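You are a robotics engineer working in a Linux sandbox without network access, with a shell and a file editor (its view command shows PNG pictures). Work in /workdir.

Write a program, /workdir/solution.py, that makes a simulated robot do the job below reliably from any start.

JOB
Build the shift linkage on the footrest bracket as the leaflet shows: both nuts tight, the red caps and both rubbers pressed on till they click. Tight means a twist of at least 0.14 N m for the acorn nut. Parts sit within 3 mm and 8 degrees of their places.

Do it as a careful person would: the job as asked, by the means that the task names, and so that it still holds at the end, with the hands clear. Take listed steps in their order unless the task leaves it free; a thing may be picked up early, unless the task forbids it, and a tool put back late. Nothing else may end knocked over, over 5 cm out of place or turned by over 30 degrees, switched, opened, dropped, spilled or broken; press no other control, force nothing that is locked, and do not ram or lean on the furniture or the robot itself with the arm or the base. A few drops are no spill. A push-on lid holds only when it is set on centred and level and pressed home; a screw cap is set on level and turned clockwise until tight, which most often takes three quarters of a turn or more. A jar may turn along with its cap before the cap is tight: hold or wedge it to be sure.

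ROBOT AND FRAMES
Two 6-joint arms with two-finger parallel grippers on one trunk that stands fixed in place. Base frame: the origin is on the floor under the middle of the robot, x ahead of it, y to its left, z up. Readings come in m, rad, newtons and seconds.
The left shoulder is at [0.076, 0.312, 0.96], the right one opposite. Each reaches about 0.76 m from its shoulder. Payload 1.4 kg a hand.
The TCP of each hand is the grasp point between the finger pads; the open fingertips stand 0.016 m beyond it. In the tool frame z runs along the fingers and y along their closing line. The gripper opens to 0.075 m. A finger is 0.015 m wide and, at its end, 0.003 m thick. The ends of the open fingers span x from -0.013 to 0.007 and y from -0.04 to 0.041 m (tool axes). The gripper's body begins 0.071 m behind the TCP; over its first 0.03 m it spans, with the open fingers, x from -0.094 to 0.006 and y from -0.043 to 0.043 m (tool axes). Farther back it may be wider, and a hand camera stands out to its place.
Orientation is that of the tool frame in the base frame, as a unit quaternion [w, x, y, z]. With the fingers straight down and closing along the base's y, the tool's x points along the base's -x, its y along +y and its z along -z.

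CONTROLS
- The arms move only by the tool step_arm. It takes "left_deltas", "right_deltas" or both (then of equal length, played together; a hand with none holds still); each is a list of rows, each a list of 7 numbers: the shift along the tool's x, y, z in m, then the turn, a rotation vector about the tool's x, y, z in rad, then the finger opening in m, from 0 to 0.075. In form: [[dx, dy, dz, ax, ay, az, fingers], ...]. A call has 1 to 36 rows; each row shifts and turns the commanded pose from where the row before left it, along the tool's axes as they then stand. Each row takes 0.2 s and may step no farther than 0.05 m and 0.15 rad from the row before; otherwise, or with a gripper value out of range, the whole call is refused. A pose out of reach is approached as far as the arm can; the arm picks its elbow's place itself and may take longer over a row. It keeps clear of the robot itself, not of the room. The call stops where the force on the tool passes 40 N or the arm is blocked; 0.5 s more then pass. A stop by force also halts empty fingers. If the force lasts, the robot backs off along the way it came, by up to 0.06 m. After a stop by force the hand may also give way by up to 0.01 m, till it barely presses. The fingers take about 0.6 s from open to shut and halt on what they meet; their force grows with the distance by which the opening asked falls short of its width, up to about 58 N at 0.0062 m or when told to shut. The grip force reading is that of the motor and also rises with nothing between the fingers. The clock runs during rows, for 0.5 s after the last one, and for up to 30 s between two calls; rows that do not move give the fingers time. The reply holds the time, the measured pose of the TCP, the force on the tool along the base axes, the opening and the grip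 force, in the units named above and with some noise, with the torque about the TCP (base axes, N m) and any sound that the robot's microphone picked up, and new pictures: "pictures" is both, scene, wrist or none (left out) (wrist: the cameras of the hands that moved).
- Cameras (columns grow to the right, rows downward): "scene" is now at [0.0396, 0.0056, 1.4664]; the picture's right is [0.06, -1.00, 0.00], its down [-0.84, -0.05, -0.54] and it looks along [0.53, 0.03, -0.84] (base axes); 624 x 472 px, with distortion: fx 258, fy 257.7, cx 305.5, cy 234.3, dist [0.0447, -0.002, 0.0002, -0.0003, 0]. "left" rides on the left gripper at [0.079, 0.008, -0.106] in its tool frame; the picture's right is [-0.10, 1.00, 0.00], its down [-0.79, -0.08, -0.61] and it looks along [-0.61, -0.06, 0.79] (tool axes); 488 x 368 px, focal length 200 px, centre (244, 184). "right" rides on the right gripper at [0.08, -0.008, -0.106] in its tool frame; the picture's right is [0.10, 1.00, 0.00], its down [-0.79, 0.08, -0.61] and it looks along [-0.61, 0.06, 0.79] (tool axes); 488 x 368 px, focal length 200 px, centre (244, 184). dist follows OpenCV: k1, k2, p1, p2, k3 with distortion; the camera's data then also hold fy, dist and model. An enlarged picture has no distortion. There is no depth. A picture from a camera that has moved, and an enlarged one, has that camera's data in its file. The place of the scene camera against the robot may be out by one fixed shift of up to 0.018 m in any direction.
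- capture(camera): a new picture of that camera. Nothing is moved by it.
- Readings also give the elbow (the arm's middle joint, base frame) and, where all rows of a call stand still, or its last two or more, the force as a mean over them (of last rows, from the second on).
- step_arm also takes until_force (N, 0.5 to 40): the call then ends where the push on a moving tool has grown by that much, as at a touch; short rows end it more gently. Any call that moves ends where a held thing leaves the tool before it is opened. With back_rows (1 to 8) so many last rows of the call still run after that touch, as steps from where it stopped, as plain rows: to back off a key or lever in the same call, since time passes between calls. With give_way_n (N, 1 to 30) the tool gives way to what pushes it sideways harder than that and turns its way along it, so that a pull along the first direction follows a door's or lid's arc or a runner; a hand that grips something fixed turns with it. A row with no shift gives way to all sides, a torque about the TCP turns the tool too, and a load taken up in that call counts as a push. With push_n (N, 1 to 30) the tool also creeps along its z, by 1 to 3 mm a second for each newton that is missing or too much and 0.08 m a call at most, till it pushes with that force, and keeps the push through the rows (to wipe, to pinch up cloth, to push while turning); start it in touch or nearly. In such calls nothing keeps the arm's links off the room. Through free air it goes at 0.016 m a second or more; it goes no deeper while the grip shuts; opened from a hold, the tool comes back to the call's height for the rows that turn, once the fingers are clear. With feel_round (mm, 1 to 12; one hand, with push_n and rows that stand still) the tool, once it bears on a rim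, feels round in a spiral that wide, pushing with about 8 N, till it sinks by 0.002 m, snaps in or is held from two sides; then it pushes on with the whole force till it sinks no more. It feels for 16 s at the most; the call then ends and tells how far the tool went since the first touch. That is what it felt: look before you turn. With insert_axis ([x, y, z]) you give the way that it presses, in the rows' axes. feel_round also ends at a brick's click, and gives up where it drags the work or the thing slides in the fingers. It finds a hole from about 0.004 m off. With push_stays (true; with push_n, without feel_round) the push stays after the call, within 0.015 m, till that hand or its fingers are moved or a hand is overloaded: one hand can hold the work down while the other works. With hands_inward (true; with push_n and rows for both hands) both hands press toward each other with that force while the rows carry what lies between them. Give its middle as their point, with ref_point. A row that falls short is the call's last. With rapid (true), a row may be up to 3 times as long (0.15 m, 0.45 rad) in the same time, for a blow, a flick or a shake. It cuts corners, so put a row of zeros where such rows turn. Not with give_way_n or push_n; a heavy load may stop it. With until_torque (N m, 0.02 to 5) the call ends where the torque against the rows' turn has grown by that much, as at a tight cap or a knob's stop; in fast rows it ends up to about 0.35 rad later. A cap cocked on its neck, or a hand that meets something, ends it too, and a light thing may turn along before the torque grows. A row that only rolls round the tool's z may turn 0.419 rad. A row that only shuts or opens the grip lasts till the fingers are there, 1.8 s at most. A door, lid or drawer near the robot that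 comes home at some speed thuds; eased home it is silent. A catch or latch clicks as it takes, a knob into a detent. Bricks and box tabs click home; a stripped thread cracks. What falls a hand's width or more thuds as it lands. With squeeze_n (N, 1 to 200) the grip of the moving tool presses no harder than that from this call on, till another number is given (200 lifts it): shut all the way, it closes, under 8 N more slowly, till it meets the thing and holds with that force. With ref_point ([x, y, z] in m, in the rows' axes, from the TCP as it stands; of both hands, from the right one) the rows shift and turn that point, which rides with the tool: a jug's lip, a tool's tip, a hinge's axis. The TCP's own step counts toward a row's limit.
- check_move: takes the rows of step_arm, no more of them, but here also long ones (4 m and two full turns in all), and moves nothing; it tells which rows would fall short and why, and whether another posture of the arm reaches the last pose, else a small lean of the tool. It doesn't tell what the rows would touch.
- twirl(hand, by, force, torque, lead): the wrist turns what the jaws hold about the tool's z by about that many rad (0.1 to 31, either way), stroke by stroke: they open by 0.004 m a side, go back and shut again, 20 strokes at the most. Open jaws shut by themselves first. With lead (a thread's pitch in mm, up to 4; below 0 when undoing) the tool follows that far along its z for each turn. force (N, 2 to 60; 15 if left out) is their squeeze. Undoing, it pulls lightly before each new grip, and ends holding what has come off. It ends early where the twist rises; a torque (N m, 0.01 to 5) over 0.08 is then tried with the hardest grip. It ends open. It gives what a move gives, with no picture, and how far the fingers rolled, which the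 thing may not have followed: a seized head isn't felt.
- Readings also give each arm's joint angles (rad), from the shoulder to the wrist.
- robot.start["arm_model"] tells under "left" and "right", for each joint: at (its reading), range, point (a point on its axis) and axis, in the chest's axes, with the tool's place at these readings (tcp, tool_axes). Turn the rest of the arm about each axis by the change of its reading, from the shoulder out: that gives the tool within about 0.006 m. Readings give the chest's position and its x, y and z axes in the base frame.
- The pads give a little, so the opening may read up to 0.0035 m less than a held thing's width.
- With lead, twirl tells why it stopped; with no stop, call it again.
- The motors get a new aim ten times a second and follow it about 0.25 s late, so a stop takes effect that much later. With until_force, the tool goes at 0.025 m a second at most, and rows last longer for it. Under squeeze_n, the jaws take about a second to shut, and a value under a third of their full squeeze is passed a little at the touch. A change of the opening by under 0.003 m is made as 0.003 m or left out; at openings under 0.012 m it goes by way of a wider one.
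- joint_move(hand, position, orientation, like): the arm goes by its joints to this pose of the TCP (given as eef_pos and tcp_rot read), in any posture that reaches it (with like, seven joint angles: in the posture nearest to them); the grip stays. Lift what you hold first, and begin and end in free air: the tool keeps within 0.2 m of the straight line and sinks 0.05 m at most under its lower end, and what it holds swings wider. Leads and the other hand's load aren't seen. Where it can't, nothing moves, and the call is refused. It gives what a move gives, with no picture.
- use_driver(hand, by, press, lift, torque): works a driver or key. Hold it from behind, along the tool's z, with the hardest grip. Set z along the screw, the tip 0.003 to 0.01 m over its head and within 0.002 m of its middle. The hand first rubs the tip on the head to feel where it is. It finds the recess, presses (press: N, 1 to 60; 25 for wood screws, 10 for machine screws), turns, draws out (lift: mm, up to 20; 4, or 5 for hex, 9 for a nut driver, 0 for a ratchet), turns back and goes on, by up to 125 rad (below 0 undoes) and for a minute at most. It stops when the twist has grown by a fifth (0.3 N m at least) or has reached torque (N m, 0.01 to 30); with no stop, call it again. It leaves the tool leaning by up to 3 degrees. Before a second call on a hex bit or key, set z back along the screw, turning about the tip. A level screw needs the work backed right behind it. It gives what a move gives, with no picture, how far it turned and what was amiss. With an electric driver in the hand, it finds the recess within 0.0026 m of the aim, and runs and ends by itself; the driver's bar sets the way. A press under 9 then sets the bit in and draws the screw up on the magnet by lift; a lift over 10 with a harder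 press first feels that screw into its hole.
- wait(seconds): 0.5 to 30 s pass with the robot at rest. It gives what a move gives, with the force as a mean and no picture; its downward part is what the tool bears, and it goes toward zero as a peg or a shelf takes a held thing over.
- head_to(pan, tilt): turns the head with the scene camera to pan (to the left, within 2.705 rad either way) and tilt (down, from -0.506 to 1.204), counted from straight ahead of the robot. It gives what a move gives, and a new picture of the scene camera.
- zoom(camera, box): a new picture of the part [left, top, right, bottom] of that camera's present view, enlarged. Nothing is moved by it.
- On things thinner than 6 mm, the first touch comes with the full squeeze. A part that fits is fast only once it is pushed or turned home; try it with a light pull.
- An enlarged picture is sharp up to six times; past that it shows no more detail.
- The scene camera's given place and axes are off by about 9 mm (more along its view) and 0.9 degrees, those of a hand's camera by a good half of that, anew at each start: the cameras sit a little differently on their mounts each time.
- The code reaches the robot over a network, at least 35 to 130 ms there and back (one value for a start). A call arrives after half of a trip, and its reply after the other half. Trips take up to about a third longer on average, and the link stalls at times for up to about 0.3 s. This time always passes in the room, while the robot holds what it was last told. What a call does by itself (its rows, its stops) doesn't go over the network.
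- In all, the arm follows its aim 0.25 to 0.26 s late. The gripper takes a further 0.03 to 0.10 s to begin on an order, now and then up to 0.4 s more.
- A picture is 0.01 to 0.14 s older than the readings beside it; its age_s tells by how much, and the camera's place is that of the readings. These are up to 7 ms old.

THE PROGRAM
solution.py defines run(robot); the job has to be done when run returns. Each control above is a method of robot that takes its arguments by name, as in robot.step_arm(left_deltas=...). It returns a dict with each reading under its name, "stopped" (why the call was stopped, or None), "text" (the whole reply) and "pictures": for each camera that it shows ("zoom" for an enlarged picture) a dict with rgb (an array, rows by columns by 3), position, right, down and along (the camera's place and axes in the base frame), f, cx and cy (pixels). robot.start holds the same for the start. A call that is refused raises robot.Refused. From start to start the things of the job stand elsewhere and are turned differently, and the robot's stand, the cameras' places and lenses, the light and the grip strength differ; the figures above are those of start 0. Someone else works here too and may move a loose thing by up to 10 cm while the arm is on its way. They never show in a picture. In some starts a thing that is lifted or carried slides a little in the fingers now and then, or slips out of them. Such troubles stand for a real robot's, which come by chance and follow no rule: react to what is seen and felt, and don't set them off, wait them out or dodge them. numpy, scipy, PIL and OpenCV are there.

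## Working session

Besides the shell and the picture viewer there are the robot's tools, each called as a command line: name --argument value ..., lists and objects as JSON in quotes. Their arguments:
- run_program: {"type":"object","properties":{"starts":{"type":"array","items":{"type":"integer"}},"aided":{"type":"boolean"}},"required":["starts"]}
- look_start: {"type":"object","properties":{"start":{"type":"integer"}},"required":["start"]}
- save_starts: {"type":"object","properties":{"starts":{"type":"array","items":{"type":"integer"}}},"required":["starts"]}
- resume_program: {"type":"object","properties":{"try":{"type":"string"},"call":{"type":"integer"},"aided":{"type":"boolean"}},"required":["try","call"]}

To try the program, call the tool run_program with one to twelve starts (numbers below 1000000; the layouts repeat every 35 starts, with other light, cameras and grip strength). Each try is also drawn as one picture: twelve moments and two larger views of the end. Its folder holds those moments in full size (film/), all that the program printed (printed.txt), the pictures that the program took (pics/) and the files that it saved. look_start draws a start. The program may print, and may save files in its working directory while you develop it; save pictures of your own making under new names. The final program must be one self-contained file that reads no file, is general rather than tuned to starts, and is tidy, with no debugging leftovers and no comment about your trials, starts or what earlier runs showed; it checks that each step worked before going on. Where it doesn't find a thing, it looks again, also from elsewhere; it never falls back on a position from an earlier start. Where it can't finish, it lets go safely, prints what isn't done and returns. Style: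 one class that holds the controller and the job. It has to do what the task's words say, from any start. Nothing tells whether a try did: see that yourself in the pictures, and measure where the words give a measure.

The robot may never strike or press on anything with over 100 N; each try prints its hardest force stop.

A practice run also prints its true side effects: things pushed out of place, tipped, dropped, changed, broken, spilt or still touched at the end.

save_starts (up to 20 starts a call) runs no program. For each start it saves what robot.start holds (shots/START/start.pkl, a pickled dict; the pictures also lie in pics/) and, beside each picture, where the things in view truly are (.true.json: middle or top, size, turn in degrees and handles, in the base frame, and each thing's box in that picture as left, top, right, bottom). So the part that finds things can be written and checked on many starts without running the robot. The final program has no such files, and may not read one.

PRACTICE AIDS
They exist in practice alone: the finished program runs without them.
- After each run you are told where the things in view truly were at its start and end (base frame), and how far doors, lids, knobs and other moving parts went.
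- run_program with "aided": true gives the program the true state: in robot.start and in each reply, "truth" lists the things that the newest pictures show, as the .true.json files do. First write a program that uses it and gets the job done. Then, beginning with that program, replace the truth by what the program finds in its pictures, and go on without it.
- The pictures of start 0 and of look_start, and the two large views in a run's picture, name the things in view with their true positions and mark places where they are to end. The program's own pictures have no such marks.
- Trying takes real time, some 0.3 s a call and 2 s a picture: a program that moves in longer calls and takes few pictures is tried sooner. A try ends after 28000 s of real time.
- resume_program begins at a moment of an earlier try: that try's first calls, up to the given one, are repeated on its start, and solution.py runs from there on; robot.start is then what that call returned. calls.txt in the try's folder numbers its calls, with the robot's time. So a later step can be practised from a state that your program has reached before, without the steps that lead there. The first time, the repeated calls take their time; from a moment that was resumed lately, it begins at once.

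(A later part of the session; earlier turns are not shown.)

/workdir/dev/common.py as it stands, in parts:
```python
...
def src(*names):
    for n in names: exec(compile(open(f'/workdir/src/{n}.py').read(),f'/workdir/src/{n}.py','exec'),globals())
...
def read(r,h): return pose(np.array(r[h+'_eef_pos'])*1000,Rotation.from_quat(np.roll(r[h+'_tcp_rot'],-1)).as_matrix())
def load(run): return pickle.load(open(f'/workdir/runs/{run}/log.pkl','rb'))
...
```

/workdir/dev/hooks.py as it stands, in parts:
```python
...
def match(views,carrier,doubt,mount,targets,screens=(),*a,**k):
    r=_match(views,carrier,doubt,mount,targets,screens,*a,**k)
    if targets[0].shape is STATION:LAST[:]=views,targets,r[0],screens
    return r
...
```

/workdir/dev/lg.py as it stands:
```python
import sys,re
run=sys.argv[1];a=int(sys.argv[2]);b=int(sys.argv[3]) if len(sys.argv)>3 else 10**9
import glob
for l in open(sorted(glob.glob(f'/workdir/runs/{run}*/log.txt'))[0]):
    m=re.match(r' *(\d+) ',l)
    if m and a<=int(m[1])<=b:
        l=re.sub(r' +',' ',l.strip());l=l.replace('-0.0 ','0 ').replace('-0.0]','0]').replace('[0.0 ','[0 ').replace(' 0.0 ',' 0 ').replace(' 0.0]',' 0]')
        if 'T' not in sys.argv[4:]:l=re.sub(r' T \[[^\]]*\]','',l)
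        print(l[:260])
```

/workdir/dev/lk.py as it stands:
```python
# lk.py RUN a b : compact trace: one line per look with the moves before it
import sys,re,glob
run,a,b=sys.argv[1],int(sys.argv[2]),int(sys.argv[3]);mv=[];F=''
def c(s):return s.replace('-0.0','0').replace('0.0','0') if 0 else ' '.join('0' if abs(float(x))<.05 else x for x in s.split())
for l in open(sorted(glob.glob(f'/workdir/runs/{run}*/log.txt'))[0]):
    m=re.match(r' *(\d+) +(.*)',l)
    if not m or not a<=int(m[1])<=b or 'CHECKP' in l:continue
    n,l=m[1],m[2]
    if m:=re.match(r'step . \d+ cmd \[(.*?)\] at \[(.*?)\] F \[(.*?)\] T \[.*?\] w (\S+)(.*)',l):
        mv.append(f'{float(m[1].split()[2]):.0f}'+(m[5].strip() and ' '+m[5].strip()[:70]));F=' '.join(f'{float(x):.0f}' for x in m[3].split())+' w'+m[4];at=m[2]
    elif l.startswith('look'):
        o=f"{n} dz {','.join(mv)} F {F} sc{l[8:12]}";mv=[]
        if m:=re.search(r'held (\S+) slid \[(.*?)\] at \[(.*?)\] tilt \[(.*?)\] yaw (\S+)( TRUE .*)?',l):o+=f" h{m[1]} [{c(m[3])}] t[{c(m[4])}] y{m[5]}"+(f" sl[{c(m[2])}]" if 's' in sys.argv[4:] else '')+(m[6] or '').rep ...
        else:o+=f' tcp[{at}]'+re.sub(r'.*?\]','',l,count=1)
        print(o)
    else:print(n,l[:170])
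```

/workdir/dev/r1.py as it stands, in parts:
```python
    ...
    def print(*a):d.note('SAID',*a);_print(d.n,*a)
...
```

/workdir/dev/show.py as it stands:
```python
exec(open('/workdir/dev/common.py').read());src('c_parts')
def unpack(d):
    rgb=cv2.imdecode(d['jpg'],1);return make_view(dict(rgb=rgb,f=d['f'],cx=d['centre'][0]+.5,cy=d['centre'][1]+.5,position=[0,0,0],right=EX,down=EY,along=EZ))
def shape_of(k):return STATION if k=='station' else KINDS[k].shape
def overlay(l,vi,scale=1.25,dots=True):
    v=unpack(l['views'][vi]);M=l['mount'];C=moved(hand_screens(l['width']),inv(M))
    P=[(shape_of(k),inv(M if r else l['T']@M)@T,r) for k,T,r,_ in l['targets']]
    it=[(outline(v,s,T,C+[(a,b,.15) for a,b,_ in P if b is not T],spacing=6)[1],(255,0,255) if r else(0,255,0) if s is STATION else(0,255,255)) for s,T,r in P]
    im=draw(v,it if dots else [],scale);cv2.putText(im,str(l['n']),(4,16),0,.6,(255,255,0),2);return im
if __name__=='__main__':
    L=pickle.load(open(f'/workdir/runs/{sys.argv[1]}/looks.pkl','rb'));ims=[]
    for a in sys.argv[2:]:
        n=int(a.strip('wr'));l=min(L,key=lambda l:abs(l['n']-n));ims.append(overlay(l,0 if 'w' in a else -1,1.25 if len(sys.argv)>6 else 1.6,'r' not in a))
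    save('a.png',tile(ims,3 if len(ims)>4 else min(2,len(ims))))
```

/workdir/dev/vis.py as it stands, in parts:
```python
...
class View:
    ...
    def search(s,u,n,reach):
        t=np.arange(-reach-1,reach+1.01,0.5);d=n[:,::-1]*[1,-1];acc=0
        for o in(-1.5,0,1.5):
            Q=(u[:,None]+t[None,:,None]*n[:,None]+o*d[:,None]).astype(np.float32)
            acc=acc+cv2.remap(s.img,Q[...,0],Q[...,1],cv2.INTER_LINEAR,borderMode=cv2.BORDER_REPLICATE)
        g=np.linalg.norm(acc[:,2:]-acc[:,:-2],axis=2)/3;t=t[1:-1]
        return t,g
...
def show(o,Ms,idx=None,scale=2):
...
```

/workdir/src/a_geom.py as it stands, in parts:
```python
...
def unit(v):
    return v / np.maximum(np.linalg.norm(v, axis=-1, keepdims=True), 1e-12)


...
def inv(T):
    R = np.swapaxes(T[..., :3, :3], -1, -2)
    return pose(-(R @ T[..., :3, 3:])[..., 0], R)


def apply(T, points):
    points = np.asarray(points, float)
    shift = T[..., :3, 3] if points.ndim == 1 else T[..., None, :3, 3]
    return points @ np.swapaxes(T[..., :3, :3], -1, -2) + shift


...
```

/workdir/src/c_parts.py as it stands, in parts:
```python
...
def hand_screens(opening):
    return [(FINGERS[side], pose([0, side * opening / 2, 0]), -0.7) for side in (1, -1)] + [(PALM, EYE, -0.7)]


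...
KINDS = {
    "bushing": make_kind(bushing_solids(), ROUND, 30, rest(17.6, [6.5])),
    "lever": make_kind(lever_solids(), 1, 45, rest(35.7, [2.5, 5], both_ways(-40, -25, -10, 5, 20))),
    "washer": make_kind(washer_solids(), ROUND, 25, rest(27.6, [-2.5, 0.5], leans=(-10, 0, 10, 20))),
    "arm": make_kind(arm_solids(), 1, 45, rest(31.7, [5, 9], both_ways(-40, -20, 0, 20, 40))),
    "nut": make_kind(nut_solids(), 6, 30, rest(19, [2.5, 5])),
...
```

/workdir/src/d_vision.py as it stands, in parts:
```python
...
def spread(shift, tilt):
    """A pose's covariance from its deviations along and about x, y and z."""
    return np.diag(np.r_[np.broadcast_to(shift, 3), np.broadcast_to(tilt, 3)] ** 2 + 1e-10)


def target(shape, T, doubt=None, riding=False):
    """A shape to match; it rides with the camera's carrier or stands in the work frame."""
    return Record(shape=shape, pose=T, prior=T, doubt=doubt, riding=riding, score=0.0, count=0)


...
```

View /workdir/tmp/a.png

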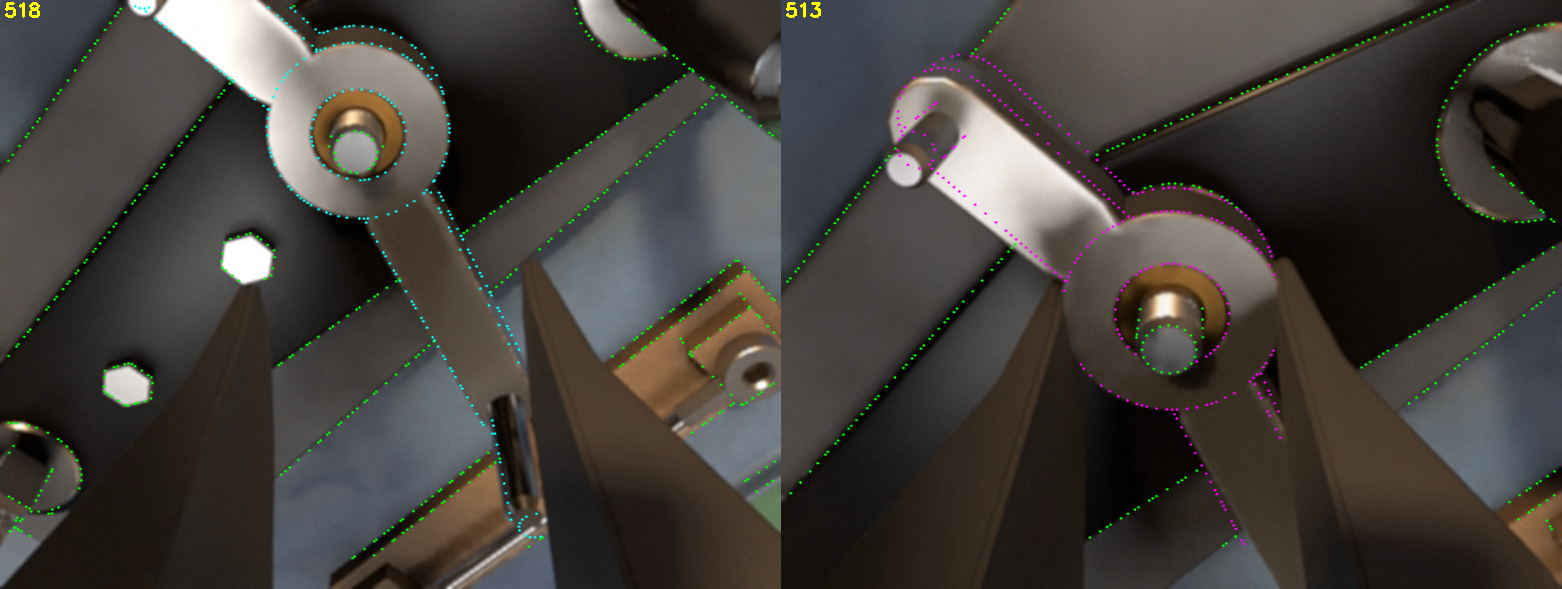

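```bash
cd /workdir; cat > dev/lz.py <<'E'
# lz.py RUN a b : very compact trace of a placing: held x,y,z and Fz per look; | marks a lift
import sys,re,glob
run,a,b=sys.argv[1],int(sys.argv[2]),int(sys.argv[3]);o=[];up=0;F=0
for l in open(sorted(glob.glob(f'/workdir/runs/{run}*/log.txt'))[0]):
    m=re.match(r' *(\d+) +(.*)',l)
    if not m or not a<=int(m[1])<=b:continue
    n,l=m[1],m[2]
    if m:=re.match(r'step . \d+ cmd \[(.*?)\] at \[(.*?)\] F \[(.*?)\]',l):up+=max(0,float(m[1].split()[2]));F=float(m[3].split()[2])
    elif m:=re.search(r'held (\S+) slid \[(.*?)\] at \[(.*?)\]',l):
        x,y,z=m[3].split();o.append((f'\n{n}| ' if up>5 else '')+f'({x},{y}) {z}/{F:.0f}');up=0
print(' '.join(o))
E
python3 dev/lz.py 041_start0 135 325;python3 dev/lz.py 041_start2 207 365;python3 dev/lz.py 041_start3 135 248
```

```text
(29.2,254.9) 12.7/0 
138| (-5.4,38.2) 83.9/-1 (-5.2,39.3) 58.8/-0 
150| (-5.4,39.9) 60.6/-1 (-4.2,39.6) 59.3/-0 (-4.3,39.7) 58.2/-0 (-4.8,39.3) 57.0/-2 (-4.5,39.2) 56.1/-0 (-7.6,41.1) 51.2/-1 (-5.1,40.1) 43.6/-1 (-5.2,40.2) 44.2/-1 (-5.2,40.2) 44.2/-2 (-4.9,40.9) 44.5/-1 (-5.5,41.3) 41.6/-1 (-5.6,40.9) 41.3/0 (-5.5,40.4) 39.4/1 (-5.5,40.4) 39.4/3 
199| (-5.4,40.4) 40.7/-2 
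203| (-5.4,40.6) 45.9/-2 (-5.4,40.6) 45.8/-1 (-5.3,40.6) 45.3/-2 (-5.4,40.4) 43.6/-1 (-5.4,40.4) 41.8/-1 (-5.3,40.5) 40.2/-0 (-5.5,40.3) 39.3/1 (-5.4,40.4) 39.2/1 (-5.4,40.4) 39.2/4 (-5.4,40.3) 39.3/3 (-5.5,40.4) 39.3/4 
237| (-5.3,40.4) 39.2/-2 
241| (-5.0,40.5) 44.1/-2 (-4.9,40.6) 44.1/-2 (-5.0,40.4) 43.2/-2 (-5.0,40.4) 42.9/-2 (-5.0,40.5) 42.1/-1 (-5.0,40.4) 40.5/-1 (-5.0,40.5) 39.3/-1 (-4.9,40.5) 39.1/0 (-5.0,40.5) 39.1/3 
269| (-5.1,40.4) 39.7/-2 
275| (-4.3,40.4) 46.2/-2 (-4.4,40.5) 46.2/-0 (-4.3,40.4) 46.2/-2 (-4.5,40.6) 44.6/-1 (-4.5,40.6) 44.4/-1 (-4.6,40.6) 43.5/-1 (-4.5,40.6) 40.8/1 (-4.5,40.6) 38.9/0 (-4.6,40.5) 38.8/3 (-4.6,40.5) 37.5/6 (-4.6,40.5) 37.5/8 (-4.6,40.5) 37.5/11 (-5.9,40.3) 35.6/14 (-6.0,40.2) 35.6/16 (-6.1,40.2) 32.0/17 (-6.1,40.2) 30.3/20
(28.3,252.8) 13.6/0 
210| (-2.1,40.1) 82.7/1 (-5.4,41.3) 57.6/-1 (-5.9,40.5) 58.1/-1 (-5.5,40.2) 58.2/-0 (-5.1,40.0) 57.7/-1 (-7.2,40.3) 54.8/-1 (-5.5,39.4) 53.3/-1 (-7.9,40.3) 49.1/-0 (-5.6,39.6) 44.9/-0 (-4.7,39.2) 43.4/-1 (-5.1,39.1) 41.5/1 (-4.4,39.1) 40.7/1 (-4.2,39.3) 39.2/1 (-4.2,39.3) 39.2/3 (-4.2,39.3) 39.2/4 
261| (-4.6,39.7) 41.3/-2 (-4.6,39.6) 46.4/-2 (-4.7,39.6) 46.4/-2 (-4.7,39.6) 46.2/-0 (-4.7,39.7) 45.7/-1 (-4.7,39.7) 45.0/-1 (-4.6,39.7) 43.5/-1 (-4.7,39.6) 41.0/0 (-4.7,39.7) 40.4/-2 (-4.8,39.7) 39.6/-1 (-4.8,39.7) 39.4/2 (-4.8,39.7) 39.3/3 (-4.6,39.8) 39.2/4 
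301| (-4.9,39.7) 41.0/-2 (-3.8,40.2) 45.4/-2 (-3.9,40.1) 45.5/-3 (-3.9,40.1) 45.7/-1 (-3.9,40.0) 45.5/-1 (-3.9,40.0) 45.1/-1 (-3.9,40.0) 44.1/0 (-4.1,39.8) 42.5/-0 (-4.0,39.9) 41.3/0 (-4.2,39.8) 40.1/0 (-4.1,40.0) 38.9/2 (-4.2,40.2) 38.0/5 (-5.9,39.8) 38.5/6 (-6.0,39.8) 38.3/10 (-4.6,40.2) 37.1/11 (-4.8,40.4) 35.7/15 (-6.0,40.3) 35.8/16 (-6.2,40.2) 31.7/17 (-6.1,40.5) 30.3/22
(70.9,246.6) 12.5/0 
138| (-5.7,41.4) 83.4/0 (-5.6,39.3) 57.7/-0 (-5.5,39.2) 58.1/-1 (-4.1,39.6) 58.5/-1 (-5.3,40.2) 55.7/-1 (-6.0,40.3) 53.6/-0 (-6.2,40.4) 52.1/-1 (-4.3,39.2) 45.9/-0 (-4.1,38.9) 43.8/-0 (-5.3,39.6) 41.3/-2 (-4.2,39.6) 40.0/-1 (-4.5,39.5) 39.1/3 (-4.5,39.5) 39.1/3 (-4.5,39.6) 39.1/3 (-4.5,39.5) 39.1/4 
186| (-4.8,39.9) 40.0/-1 
189| (-4.9,40.0) 46.7/-1 (-4.8,40.0) 46.6/-2 (-4.8,40.0) 46.5/-1 (-4.8,40.0) 45.2/-2 (-4.8,39.9) 44.5/0 (-4.9,39.9) 42.9/-1 (-4.9,40.0) 40.7/-2 (-4.9,40.0) 39.2/1 (-5.0,40.0) 39.2/1 (-5.0,39.9) 39.1/3 (-5.0,39.9) 39.0/3 (-5.0,40.0) 39.0/5 (-5.0,40.1) 37.6/7 (-5.1,40.1) 37.6/9 (-5.1,40.1) 37.2/12 (-6.0,39.9) 35.7/15 (-6.0,39.9) 35.6/16 (-6.1,40.0) 33.8/18 (-6.0,40.2) 30.0/22
```

```bash
cd /workdir; python3 dev/lk.py 041_start0 1528 1680 s | cut -c1-190 | sed 's/ F [-0-9]* [-0-9]* / F/; s/ w[0-9./]*//'
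```

```text
1528 SURVEY toe 1.49
1528 TRUTH lev[9.0 29.0 54.0]t1as[-4.0 40.0 43.0]t0 arm[-23.0 -100.0 42.0]t0 rod[-50.0 -30.0 46.0]t0 nut[-5.0 40.0 54.0]t0 nut[-5.0 -100.0 54.0]t0 cap[-51.0 40.0 57.0]t1 cap
1528 PICK toe rubber right cost 0.6 direct from [-88.8 -249.1 10.5] z [-0.6 3.4 -9.4] x [-1.6 9.3 3.4] place z [0.0 9.4 -3.4] x [-0.0 -3.4 -9.4] open 36
1531 dz -207 F1 sc0.49 tcp[-86.2 -278.2 68.7] built 0.00 0.00 0.00 0.00 0.00 0.00 0.00 0.00 0.00 0.00 lv -0.3 toe rubber 0.41 at [-88.5 -251.5 10.6] -115.4
1534 dz -20 F0 sc0.61 tcp[-84.2 -277.5 49.1] built 0.00 0.00 0.00 0.00 0.00 0.00 0.00 0.00 0.00 0.00 lv -0.3 toe rubber 0.38 at [-89.3 -251.6 10.6] -120.5
1538 dz -20,0 F-0 sc0.72 tcp[-84.8 -278.7 27.9] built 0.00 0.00 0.00 0.00 0.00 0.00 0.00 0.00 0.00 0.00 lv -0.3 toe rubber 0.50 at [-89.8 -248.8 10.7] -88.1
1541 dz -8 F1 sc0.73 tcp[-83.9 -276.7 19.6] built 0.00 0.00 0.00 0.00 0.00 0.00 0.00 0.00 0.00 0.00 lv -0.3 toe rubber 0.51 at [-89.7 -247.4 11.0] -83.1
1545 dz -1,-0 F0 sc0.74 tcp[-83.9 -276.3 19.7] built 0.00 0.00 0.00 0.00 0.00 0.00 0.00 0.00 0.00 0.00 lv -0.3 toe rubber 0.54 at [-89.7 -247.5 11.1] -80.4
1548 dz -0 F1 sc0.73 tcp[-83.6 -275.6 19.8] built 0.00 0.00 0.00 0.00 0.00 0.00 0.00 0.00 0.00 0.00 lv -0.3 toe rubber 0.54 at [-89.7 -247.1 11.2] -79.3
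1551 dz 0 {'squeeze_n': 15} F2 sc0.74 tcp[-83.2 -275.6 19.7] built 0.00 0.00 0.00 0.00 0.00 0.00 0.00 0.00 0.00 0.00 lv -0.3 toe rubber 0.44 at [-88.2 -247.0 11.3] -80.6
1554 dz 25 F-1 sc0.59 h0.45 [-91.6 -246.5 29.8] t[10.1 -56.4] y-135.4 sl[-0.3 0.3 0.4 0 -1.1 -0.6] T [-87 -269 29] t90 y-80
1554 PLACE toe rubber
1557 dz 3 F1 sc0.81 h0.35 [71.7 6.8 104.8] t[0.3 5.0] y89.1 sl[-2.0 0.5 -2.2 0.1 3.9 0] T [73 7 125] t179 y87
1565 dz -24,1,1,1,1,1 F-1 sc0.77 h0.39 [69.4 8.7 80.9] t[0.3 -0.1] y89.4 sl[-2.0 0.5 -2.2 0.1 3.9 0] T [70 9 102] t176 y87
1570 dz 0,-7,1 F0 sc0.62 h0.38 [71.3 8.7 80.7] t[-0.2 0.1] y89.1 sl[-2.0 0.5 -2.2 0.1 3.9 0] T [71 9 100] t176 y87
1575 dz 0,0,1 F-0 sc0.72 h0.37 [70.3 9.9 79.4] t[0.2 0] y88.8 sl[-2.0 0.5 -2.2 0.1 3.9 0] T [71 9 99] t176 y86
1581 dz 1,3,1,-1 F0 sc0.77 h0.38 [69.9 9.4 82.2] t[-0.1 0.2] y88.8 sl[-2.0 0.5 -2.2 0.1 3.9 0] T [70 8 102] t176 y86
1584 dz -2 F-0 sc0.60 h0.39 [70.7 10.3 81.1] t[-0.8 -0.1] y88.9 sl[-2.0 0.5 -2.2 0.1 3.9 0] T [71 9 101] t176 y86
1587 dz -2 F-1 sc0.72 h0.38 [70.2 9.6 80.2] t[-0.4 -0.1] y88.8 sl[-2.0 0.5 -2.2 0.1 3.9 0] T [70 8 100] t176 y86
1590 dz -2 F0 sc0.73 h0.39 [70.4 9.7 81.3] t[-0.4 -0.1] y88.8 sl[-2.0 0.5 -2.2 0.1 3.9 0] T [71 9 101] t176 y86
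1593 dz -9 F0 sc0.75 h0.36 [70.0 9.7 78.8] t[-0.1 0] y88.8 sl[-2.0 0.5 -2.2 0.1 3.9 0] T [70 8 99] t176 y86
1596 dz -9 F1 sc0.75 h0.37 [70.1 9.7 78.7] t[-0.1 -0.1] y88.7 sl[-2.0 0.5 -2.2 0.1 3.9 0] T [71 9 99] t176 y86
1599 dz -9 F2 sc0.78 h0.37 [70.2 9.6 78.3] t[0.2 0.1] y88.7 sl[-2.0 0.5 -2.2 0.1 3.9 0] T [71 8 98] t176 y86
1603 dz 24,4 F1 sc0.66 h0.38 [69.9 8.5 79.2] t[0.4 0.7] y88.6 sl[-2.0 0.6 -2.2 0 4.5 0.2] T [70 9 98] t176 y86
1610 dz 2,1,-3,1,1 F0 sc0.75 h0.39 [69.7 11.7 78.8] t[0 0.1] y88.9 sl[-2.0 0.6 -2.2 0 4.5 0.2] T [70 10 99] t175 y86
1614 dz 2,2 F-2 sc0.73 h0.39 [69.6 11.9 80.7] t[0 0] y88.9 sl[-2.0 0.6 -2.2 0 4.5 0.2] T [70 10 101] t175 y86
1617 dz 1 F-0 sc0.69 h0.38 [69.3 11.7 82.4] t[-0.1 0] y89.0 sl[-2.0 0.6 -2.2 0 4.5 0.2] T [70 10 102] t175 y86
1624 dz -1,0,-0,-4,-4 F-0 sc0.68 h0.38 [69.9 10.8 82.2] t[-0.2 -0.2] y89.1 sl[-2.0 0.6 -2.2 0 4.5 0.2] T [70 9 102] t175 y86
1627 dz -2 F0 sc0.73 h0.37 [70.0 11.0 79.9] t[-0.2 -0.2] y89.1 sl[-2.0 0.6 -2.2 0 4.5 0.2] T [71 9 100] t175 y86
1630 dz -2 F-0 sc0.75 h0.39 [70.5 10.3 78.9] t[-0.3 -0.3] y89.2 sl[-2.0 0.6 -2.2 0 4.5 0.2] T [71 9 99] t175 y86
1633 dz -2 F1 sc0.77 h0.36 [71.0 10.8 78.6] t[-0.7 -0.5] y89.4 sl[-2.0 0.6 -2.2 0 4.5 0.2] T [71 9 99] t175 y87
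1636 dz -2 F0 sc0.74 h0.37 [71.0 10.4 78.6] t[-0.5 -0.3] y89.4 sl[-2.0 0.6 -2.2 0 4.5 0.2] T [71 9 99] t175 y87
1639 dz -9 F1 sc0.74 h0.38 [71.0 10.4 78.6] t[-0.5 -0.3] y89.4 sl[-2.0 0.6 -2.2 0 4.5 0.2] T [71 9 99] t175 y87
1642 dz -9 F3 sc0.74 h0.37 [71.1 10.6 78.5] t[-0.4 -0.3] y89.5 sl[-2.0 0.6 -2.2 0 4.5 0.2] T [72 9 98] t175 y87
1645 dz -9 F3 sc0.73 h0.38 [71.1 10.4 78.4] t[-0.4 0] y89.6 sl[-2.0 0.6 -2.2 0 4.5 0.2] T [72 9 98] t175 y87
1648 dz -9 F4 sc0.75 h0.38 [71.0 10.3 78.3] t[-0.3 -0.1] y89.6 sl[-2.0 0.6 -2.2 0 4.5 0.2] T [72 9 98] t175 y87
1652 dz 45,3 F-1 sc0.39 h0.37 [69.6 9.2 81.9] t[-0.3 -0.6] y89.7 sl[-2.1 0.6 -2.1 0 4.1 0.4] T [70 8 98] t175 y87
1659 dz -0,0,-4,-2,-1 F-0 sc0.77 h0.35 [70.7 11.4 78.6] t[0.4 0.5] y89.9 sl[-2.4 0.7 -0.9 0 4.1 0.4] T [71 9 98] t176 y87
1663 dz 2,2 F-0 sc0.77 h0.34 [70.2 11.3 78.7] t[0.1 0] y89.8 sl[-2.4 0.7 -0.9 0 4.1 0.4] T [71 9 99] t176 y87
1671 dz 2,4,2,2,-1,-3 F-0 sc0.73 h0.36 [70.2 11.6 82.8] t[-0.2 0.1] y89.8 sl[-2.4 0.7 -0.9 0 4.1 0.4] T [71 9 103] t176 y87
1674 dz -2 F-0 sc0.75 h0.36 [70.2 11.1 81.9] t[-0.2 0] y89.8 sl[-2.4 0.7 -0.9 0 4.1 0.4] T [71 9 102] t176 y87
1677 dz -2 F1 sc0.72 h0.36 [70.3 11.0 81.4] t[-0.2 0.1] y89.8 sl[-2.4 0.7 -0.9 0 4.1 0.4] T [71 9 101] t176 y87
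1680 dz -2 F0 sc0.76 h0.34 [70.1 11.1 79.8] t[-0.3 0] y89.8 sl[-2.4 0.7 -0.9 0 4.1 0.4] T [71 9 100] t176 y87
```

```bash
cd /workdir; python3 dev/lk.py 041_start0 477 522 | cut -c1-150| sed 's/built.* lv [-0-9.]*//'; python3 dev/lk.py 041_start0 735 799 | cut -c1-190| sed 's/built.* lv [-0-9.]*//'; python3 dev/lg.py 041_start2 1026 1044 T| cut -c1-200
```

```text
477 SURVEY rod 0.97 cap 1.87 cap 1.81 peg 1.49 toe 1.58 nut 1.51 nut 1.37
477 TRUTH lev[10.0 28.0 54.0]t4 was[-6.0 40.0 44.0]t3 arm[-24.0 -100.0 42.0]t0
477 PICK nut left cost 0.18 direct from [-14.7 190.6 0.2] z [1.7 -0.0 -9.8] x [-9.8 0.3 -1.7] place z [0.9 -1.5 -9.8] x [-4.9 8.5 -1.7] open 34
480 dz -166 F -2 -0 -0 w34.0/0 sc0.84 tcp[-16.0 193.2 69.0]  nut 0.72 at [-14.4 190.3 0.2] -0.7
483 dz -19 F -2 -0 1 w34.0/0 sc0.79 tcp[-12.7 191.1 51.1]  nut 0.64 at [-14.4 190.0 0.3] -0.3
486 dz -22 F 1 -0 0 w34.0/0 sc0.71 tcp[-15.6 189.5 29.2]  nut 0.59 at [-14.7 189.9 0.3] 2.8
489 dz 0 F 2 1 -1 w34.0/0 sc0.69 tcp[-15.1 188.2 28.0]  nut 0.60 at [-14.5 190.1 0.3] 1.1
492 dz 2 F 3 -1 0 w34.0/0 sc0.73 tcp[-16.5 190.6 27.7]  nut 0.42 at [-15.2 189.1 0.4] 2.5
496 dz 1,2 F 3 1 -0 w34.0/0 sc0.70 tcp[-16.5 188.2 28.4]  nut 0.54 at [-14.6 190.1 0.4] 1.2
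503 dz -8,-6,1,1,1 F -3 -1 0 w34.0/0 sc0.67 tcp[-15.9 190.0 19.9]  nut 0.33 at [-17.4 189.5 0.4] -8.5
508 dz -1,1,1 F 2 0 -0 w34.0/0 sc0.74 tcp[-19.1 190.5 18.8]  nut 0.68 at [-14.6 190.0 0.3] -0.0
514 dz 1,-1,-1,-1 F 1 -0 0 w34.0/0 sc0.71 tcp[-16.1 189.6 19.6]  nut 0.62 at [-14.8 190.3 0.3] 3.7
521 dz 0,0,1,1,1 F 1 0 -0 w34.0/0 sc0.70 tcp[-16.0 190.1 18.9]  nut 0.27 at [-14.8 190.3 0.3] 3.7
522 SAID pivot nut: the nut is not where it was seen
735 SURVEY rod 0.98 cap 1.87 cap 1.82 peg 1.49 toe 1.58 nut 1.36
735 TRUTH lev[9.0 30.0 54.0]t1 was[-5.0 40.0 43.0]t0 arm[-24.0 -100.0 42.0]t0 nut[-5.0 40.0 54.0]t0
735 PICK nut right cost 1.25 direct from [-22.8 -396.4 -4.0] z [-0.9 -3.3 -9.4] x [2.6 9.0 -3.4] place z [1.7 3.0 -9.4] x [-4.7 -8.1 -3.4] open 34
738 dz -162 F 0 -1 0 w34.0/0 sc0.70 tcp[-21.0 -392.9 63.8]  nut 0.59 at [-29.9 -395.2 -4.0] 9.8
741 dz -19 F -1 -0 -0 w34.0/0 sc0.64 tcp[-29.5 -391.3 43.5]  nut 0.46 at [-26.7 -394.6 -4.0] 7.4
744 dz 4 F -2 0 -0 w34.0/0 sc0.75 tcp[-26.1 -393.5 43.6]  nut 0.63 at [-24.9 -396.9 -4.1] 15.4
747 dz 1 F 0 1 -0 w34.0/0 sc0.62 tcp[-25.5 -392.4 41.8]  nut 0.70 at [-22.3 -397.5 -4.1] 14.3
751 dz -17,-5 F 0 -0 1 w34.0/0 sc0.69 tcp[-20.9 -393.9 26.2]  nut 0.55 at [-22.8 -397.9 -4.1] 15.3
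754 dz -1 F 0 -0 1 w34.0/0 sc0.68 tcp[-21.6 -394.3 25.6]  nut 0.65 at [-22.5 -397.7 -4.2] 16.0
757 dz -0 F 0 0 1 w34.0/0 sc0.68 tcp[-21.0 -394.6 25.6]  nut 0.54 at [-21.5 -397.7 -4.0] 23.9
761 dz -0,6 F -1 0 0 w34.0/0 sc0.66 tcp[-22.4 -395.4 24.2]  nut 0.62 at [-23.3 -397.8 -4.0] 11.7
769 dz -9,-6,-1,-1,-1,-1 F 0 0 3 w34.0/0 sc0.73 tcp[-21.2 -396.1 16.6]  nut 0.60 at [-24.7 -398.2 -4.1] 14.5
777 dz -2,-2,-2,-2,-2,-1 F 0 0 7 w34.0/0 sc0.68 tcp[-22.1 -394.7 17.1]  nut 0.51 at [-25.4 -397.9 -4.2] 13.7
785 dz -3,-3,-2,-2,-2,-2 F 1 0 10 w33.8/0 sc0.72 tcp[-22.0 -394.5 17.7]  nut 0.49 at [-25.5 -398.2 -4.2] 13.7
793 dz -4,-2,-2,-2,-2,-2 F 0 0 14 w33.8/0 sc0.71 tcp[-23.0 -395.5 17.3]  nut 0.57 at [-26.0 -398.1 -4.2] 12.9
796 dz 0 {'squeeze_n': 30} F -1 2 16 w18.1/28 sc0.71 tcp[-27.8 -393.4 17.1]  nut 0.60 at [-26.2 -396.8 -4.1] 14.0
799 dz 25 F 1 2 6 w18.1/28 sc0.70 h0.59 [-28.1 -395.9 -2.3] t[1.2 0.7] y13.9 T [-27 -394 6] t0 y254
799 PLACE shaft nut
1026 step r 1 cmd [0.2 -0.1 -1.1] at [-4.0 -99.6 66.4] F [3.9 2.2 -0.3] T [-0.04 0.03 -0.01] w 30.4/0
1027 step r 1 cmd [-0.2 -0.1 -1.0] at [-5.1 -98.9 64.3] F [-2.1 -1.0 -0.3] T [-0.01 0.02 0.03] w 30.4/0
1028 step r 10 cmd [4.0 0.6 0] at [-4.1 -99.7 64.4] F [-0.4 1.2 0.4] T [-0.07 0.01 -0.09] w 18.5/16 {'until_torque': 0.14, 'squeeze_n': 20} stopped in row 4 (right hand): the torque grew by the amount
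1029 step r 2 cmd [0.1 0 0] at [-4.1 -100.2 63.9] F [-4.0 -2.8 -1.1] T [ 0.01 -0.17 0.05] w 18.0/43 {'squeeze_n': 45}
1030 step r 2 cmd [0 0 0] at [-3.9 -100.2 64.3] F [-1.1 -0.9 0.1] T [-0.04 -0.02 0.12] w 18.0/43
1031 step r 2 cmd [0.1 0 0] at [-3.6 -100.7 64.0] F [-3.7 -2.9 -0.3] T [ 0.11 -0.14 0.16] w 18.0/43 {'squeeze_n': 45}
1032 step r 2 cmd [0 0 0] at [-3.7 -100.4 64.3] F [-0.9 -1.2 -0.4] T [ 0. -0.02 0.17] w 18.0/43
1033 step r 2 cmd [0.1 0 0] at [-3.6 -100.7 64.0] F [-4.4 -3.5 -0.7] T [ 0.08 -0.1 0.19] w 18.0/43 {'squeeze_n': 45}
1034 step r 2 cmd [0 0 0] at [-3.7 -100.5 64.4] F [-1.4 -1.8 -0.5] T [ 0.04 -0.06 0.21] w 18.0/44
1035 step r 2 cmd [0.1 0 0] at [-3.5 -100.5 64.1] F [-2.6 -2.9 -0.7] T [0.09 0. 0.29] w 18.0/43 {'squeeze_n': 45}
1036 step r 2 cmd [0 0 0] at [-3.4 -100.5 64.4] F [-1.8 -1.5 -0.4] T [ 0.04 -0.03 0.23] w 18.0/43
1037 step r 2 cmd [0.2 0 0] at [-3.3 -100.4 64.6] F [2.3 -0.3 2.2] T [0.09 0.02 0.36] w 18.0/44 {'squeeze_n': 45}
1038 step r 2 cmd [0 0 0] at [-3.5 -100.4 64.5] F [1.8 0.8 1.5] T [0.02 0.04 0.29] w 18.0/44
1039 step r 2 cmd [0.2 0 0] at [-3.6 -100.4 64.1] F [-2.8 -3.4 -2.0] T [ 0.12 -0.02 0.38] w 18.0/44 {'squeeze_n': 45}
1040 step r 2 cmd [0 0 0] at [-3.4 -100.5 64.4] F [-0.8 -1.4 -0.1] T [0.11 0.04 0.34] w 18.0/44
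1041 step r 3 cmd [0 0 0] at [-3.4 -100.5 64.4] F [-0.6 -1.7 -0.8] T [0.06 0. 0.3 ] w 18.0/44
1042 step r 2 cmd [0 0 0] at [-3.8 -99.4 66.1] F [-2.5 -0.7 -1.0] T [-0.01 0.03 0.03] w 28.2/0
1042 SAID shaft nut: the right arm cannot reach that far
1043 step l 3 cmd [0 0 0] at [-236.8 375.2 258.9] F [-0.2 -0.3 -0.2] T [ 0. 0. -0.03] w 28.4/0
1044 step r 3 cmd [-0.2 1.2 1.8] at [-4.1 -99.2 64.3] F [2.4 2.0 -0.1] T [-0.01 -0.02 0. ] w 28.2/0
```

```bash
cd /workdir; export OMP_NUM_THREADS=1; cat > dev/d1.py <<'E'
# per pick: tool height error at the closing look, and depth error of size-only fits (held, near seat)
exec(open('/workdir/dev/show.py').read().split("if __name__")[0]);src('e_find');import re
def arr(s):return np.array(s.split(),float)
for d in sys.argv[1:]:
    L={l['n']:l for l in pickle.load(open(f'/workdir/runs/{d}/looks.pkl','rb'))};TR={};picks=[]
    for l in open(f'/workdir/runs/{d}/log.txt'):
        if 'PICK' in l:picks.append(int(l.split()[0]))
        if m:=re.search(r'^ *(\d+) .*held.*TRUE \[(.*?)\]',l):TR[int(m[1])]=arr(m[2])
    for a,b in zip(picks,picks[1:]+[9999]):
        ls=[L[n] for n in sorted(L) if a<n<b];g=[l for l in ls if l['loose']];h=[l for l in ls if l['targets'][-1][2] and l['n'] in TR][1:6]
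        if not h or not g or abs(TR[h[0]['n']][1])>130:continue
        k=h[0]['targets'][-1][0];sh=KINDS[k].shape;mid=(sh.points.max(0)+sh.points.min(0))/2
        true=np.mean([apply(inv(l['T']),TR[l['n']]) for l in h],0);eye=h[0]['mount'][:3,3];ray=unit(true-eye);es=[]
        for l in h[:3]:
            V=[unpack(v) for v in l['views']];t=target(sh,l['targets'][-1][1],spread(3,.03),True);match(V,l['T'],spread(0,0),l['mount'],[t],hand_screens(l['width']),(4,3,2,2));es.append((apply(t.pose,mid)-true)@ray)
        l=g[-1];P=l['targets'][-1][1];V=[unpack(v) for v in l['views']];t=target(sh,P,spread(4,(.001,.001,.05)));match(V,l['T'],spread(0,0),l['mount'],[t],hand_screens(l['width']),(4,3,2,2))
        print(d[-2:],f'{k[:6]:6s} at {P[0,3]:4.0f},{P[1,3]:4.0f} ground-based {(apply(inv(l["T"])@P,mid)-true)@ray:4.1f} size-on-ground {(apply(inv(l["T"])@t.pose,mid)-true)@ray:4.1f} size-held',np.round(es,1),f'used {(apply(h[0]["targets"][-1][1],mid)-true)@ray:4.1f}',flush=True)
E
python3 dev/d1.py 041_start0 041_start5 > tmp/o0 & python3 dev/d1.py 041_start2 041_start3 > tmp/o1; wait; cat tmp/o0 tmp/o1 | sort -k2,2 -s
```

```text
t0 arm    at   15,-186 ground-based  1.8 size-on-ground  1.8 size-held [1.3 1.7 1.7] used  1.4
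t2 arm    at   11,-216 ground-based  2.4 size-on-ground  2.5 size-held [1.1 1.8 1.5] used  1.6
t3 arm    at   84,-195 ground-based  0.2 size-on-ground  0.1 size-held [-0.1  0.2  0.2] used -0.0
t0 bushin at  -90, 347 ground-based  1.4 size-on-ground  1.7 size-held [0.1 0.1 0.8] used  0.3
t5 bushin at   -3, 349 ground-based  2.8 size-on-ground  1.4 size-held [ 0.1 -0.  -0.3] used  0.1
t2 bushin at  -55, 350 ground-based  1.0 size-on-ground  1.4 size-held [1. 0. 0.] used  0.8
t3 bushin at  -85, 310 ground-based  0.4 size-on-ground -0.3 size-held [1.  1.1 1. ] used  0.7
t0 cap    at  164, 167 ground-based -0.0 size-on-ground -2.8 size-held [-3.  -2.5 -2.9] used -0.3
t0 cap    at  -16,-350 ground-based  0.6 size-on-ground  0.2 size-held [ 1.5 -0.1 -0.1] used  1.0
t3 cap    at  164, 264 ground-based  0.0 size-on-ground -0.5 size-held [-0.1 -0.9 -0.7] used  0.0
t3 cap    at   52,-263 ground-based  2.9 size-on-ground  0.8 size-held [-0.  -1.4 -1.5] used  2.3
t0 lever  at   36, 255 ground-based  0.5 size-on-ground  0.4 size-held [0.9 1.2 1.2] used  0.9
t5 lever  at   37, 258 ground-based -1.5 size-on-ground -1.4 size-held [-1.1 -1.1 -1.8] used -1.1
t2 lever  at   37, 255 ground-based  0.7 size-on-ground  1.1 size-held [1.4 1.3 1.3] used  1.2
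t3 lever  at   77, 248 ground-based  0.8 size-on-ground  0.7 size-held [0.1 0.5 0.5] used  0.1
t0 nut    at  -14, 189 ground-based -0.3 size-on-ground -0.2 size-held [ 0.3 -2.6 -2.4] used -0.4
t0 nut    at  -26,-397 ground-based  3.1 size-on-ground  2.2 size-held [0.3 3.5 1.3] used  1.4
t2 nut    at  -14, 171 ground-based -0.4 size-on-ground -0.8 size-held [ 1.1 -1.6 -1.7] used  0.5
t2 nut    at   94,-393 ground-based  0.9 size-on-ground -0.1 size-held [0.8 1.  0.7] used  1.3
t3 nut    at  -31, 168 ground-based  0.7 size-on-ground  0.1 size-held [ 0.5 -0.9 -0.2] used  0.6
t3 nut    at  110,-308 ground-based  0.6 size-on-ground -0.8 size-held [-0.1  0.9  0.9] used  0.1
t0 peg ru at  147,-293 ground-based -2.7 size-on-ground -2.7 size-held [-2.1 -2.3 -2.4] used -2.3
t3 peg ru at   56,-314 ground-based  0.6 size-on-ground  0.6 size-held [0.5 0.5 0.5] used  0.5
t0 rod    at  120, -10 ground-based -1.6 size-on-ground -1.2 size-held [-1.5 -1.5 -1.5] used -1.5
t3 rod    at  121, -10 ground-based -1.9 size-on-ground -0.4 size-held [-0.5 -0.1 -1.5] used -1.2
t0 toe ru at  -88,-247 ground-based  0.5 size-on-ground  0.1 size-held [2.  1.7 1.8] used  1.7
t0 toe ru at  -84,-289 ground-based  0.7 size-on-ground  0.5 size-held [1.1 1.2 1.2] used  1.1
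t3 toe ru at  -77,-292 ground-based  0.4 size-on-ground  0.3 size-held [0.9 0.6 0.7] used  0.9
t0 washer at  -75, 256 ground-based  1.2 size-on-ground  2.1 size-held [-2.2 -1.7 -1.7] used  0.3
t2 washer at  -74, 254 ground-based  2.1 size-on-ground  2.6 size-held [0.7 1.5 1.8] used  1.7
t3 washer at  -75, 255 ground-based  1.5 size-on-ground  1.8 size-held [ 0.6 -0.5 -0.5] used  1.0
```

```bash
cd /workdir; ls; ls src dev runs; wc -l src/*; df -h . | tail -1
```

```text
dev
mont.py
pics
runs
shots
solution.py
src
start0
tmp
dev:
base.py
build.py
bundle.py
cmp.py
cmp2.py
common.py
crop.py
d1.py
e1.py
e2.py
e3.py
e4.py
e5.py
e6.py
f1.py
fp.py
h2.py
h3.py
h4.py
h5.py
h6.py
h7.py
h8.py
h9.py
hd.py
hooks.py
k1.py
k2.py
k3.py
k4.py
k5.py
k6.py
k7.py
k8.py
k9.py
lg.py
lk.py
lz.py
m1.py
m2.py
m3.py
m4.py
m5.py
m6.py
n1.py
n2.py
n3.py
n4.py
n5.py
p1.py
p2.py
p3.py
probe.py
r1.py
r2.py
refit.py
s1.py
s2.py
show.py
st.py
steady.py
sub.py
truth.py
vis.py
x0.py
x1.py
x2.py
x3.py
x4.py
x5.py
x6.py

runs:
002_start0
003_start0
004_start0
005_start0
006_start1
006_start2
006_start3
007_start11
007_start13
007_start14
007_start15
007_start17
007_start5
007_start6
007_start8
008_start0
009_start0
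009_start17
010_start0
011_start1
012_start1
013_start1
014_start1
015_start1
016_start1
017_start1
018_start1
019_start1
020_start1
021_start1
022_start1
023_start1
024_start1
025_start1
026_start1
027_start1
028_start1
029_start1
030_start1
031_start1
032_start1
033_start1
034_start1
035_start1
036_start1
037_start7
038_start1
039_start1
040_start1
041_start0
041_start2
041_start3
041_start5
old0
old1

src:
a_geom.py
b_shape.py
c_parts.py
d_vision.py
e_find.py
f_arm.py
g_plan.py
h_steps.py
i_ctrl.py
  152 src/a_geom.py
  106 src/b_shape.py
  221 src/c_parts.py
  152 src/d_vision.py
  225 src/e_find.py
   76 src/f_arm.py
  184 src/g_plan.py
   46 src/h_steps.py
  541 src/i_ctrl.py
 1703 total
/dev/vda        252G  3.8G   78G   5% /
```

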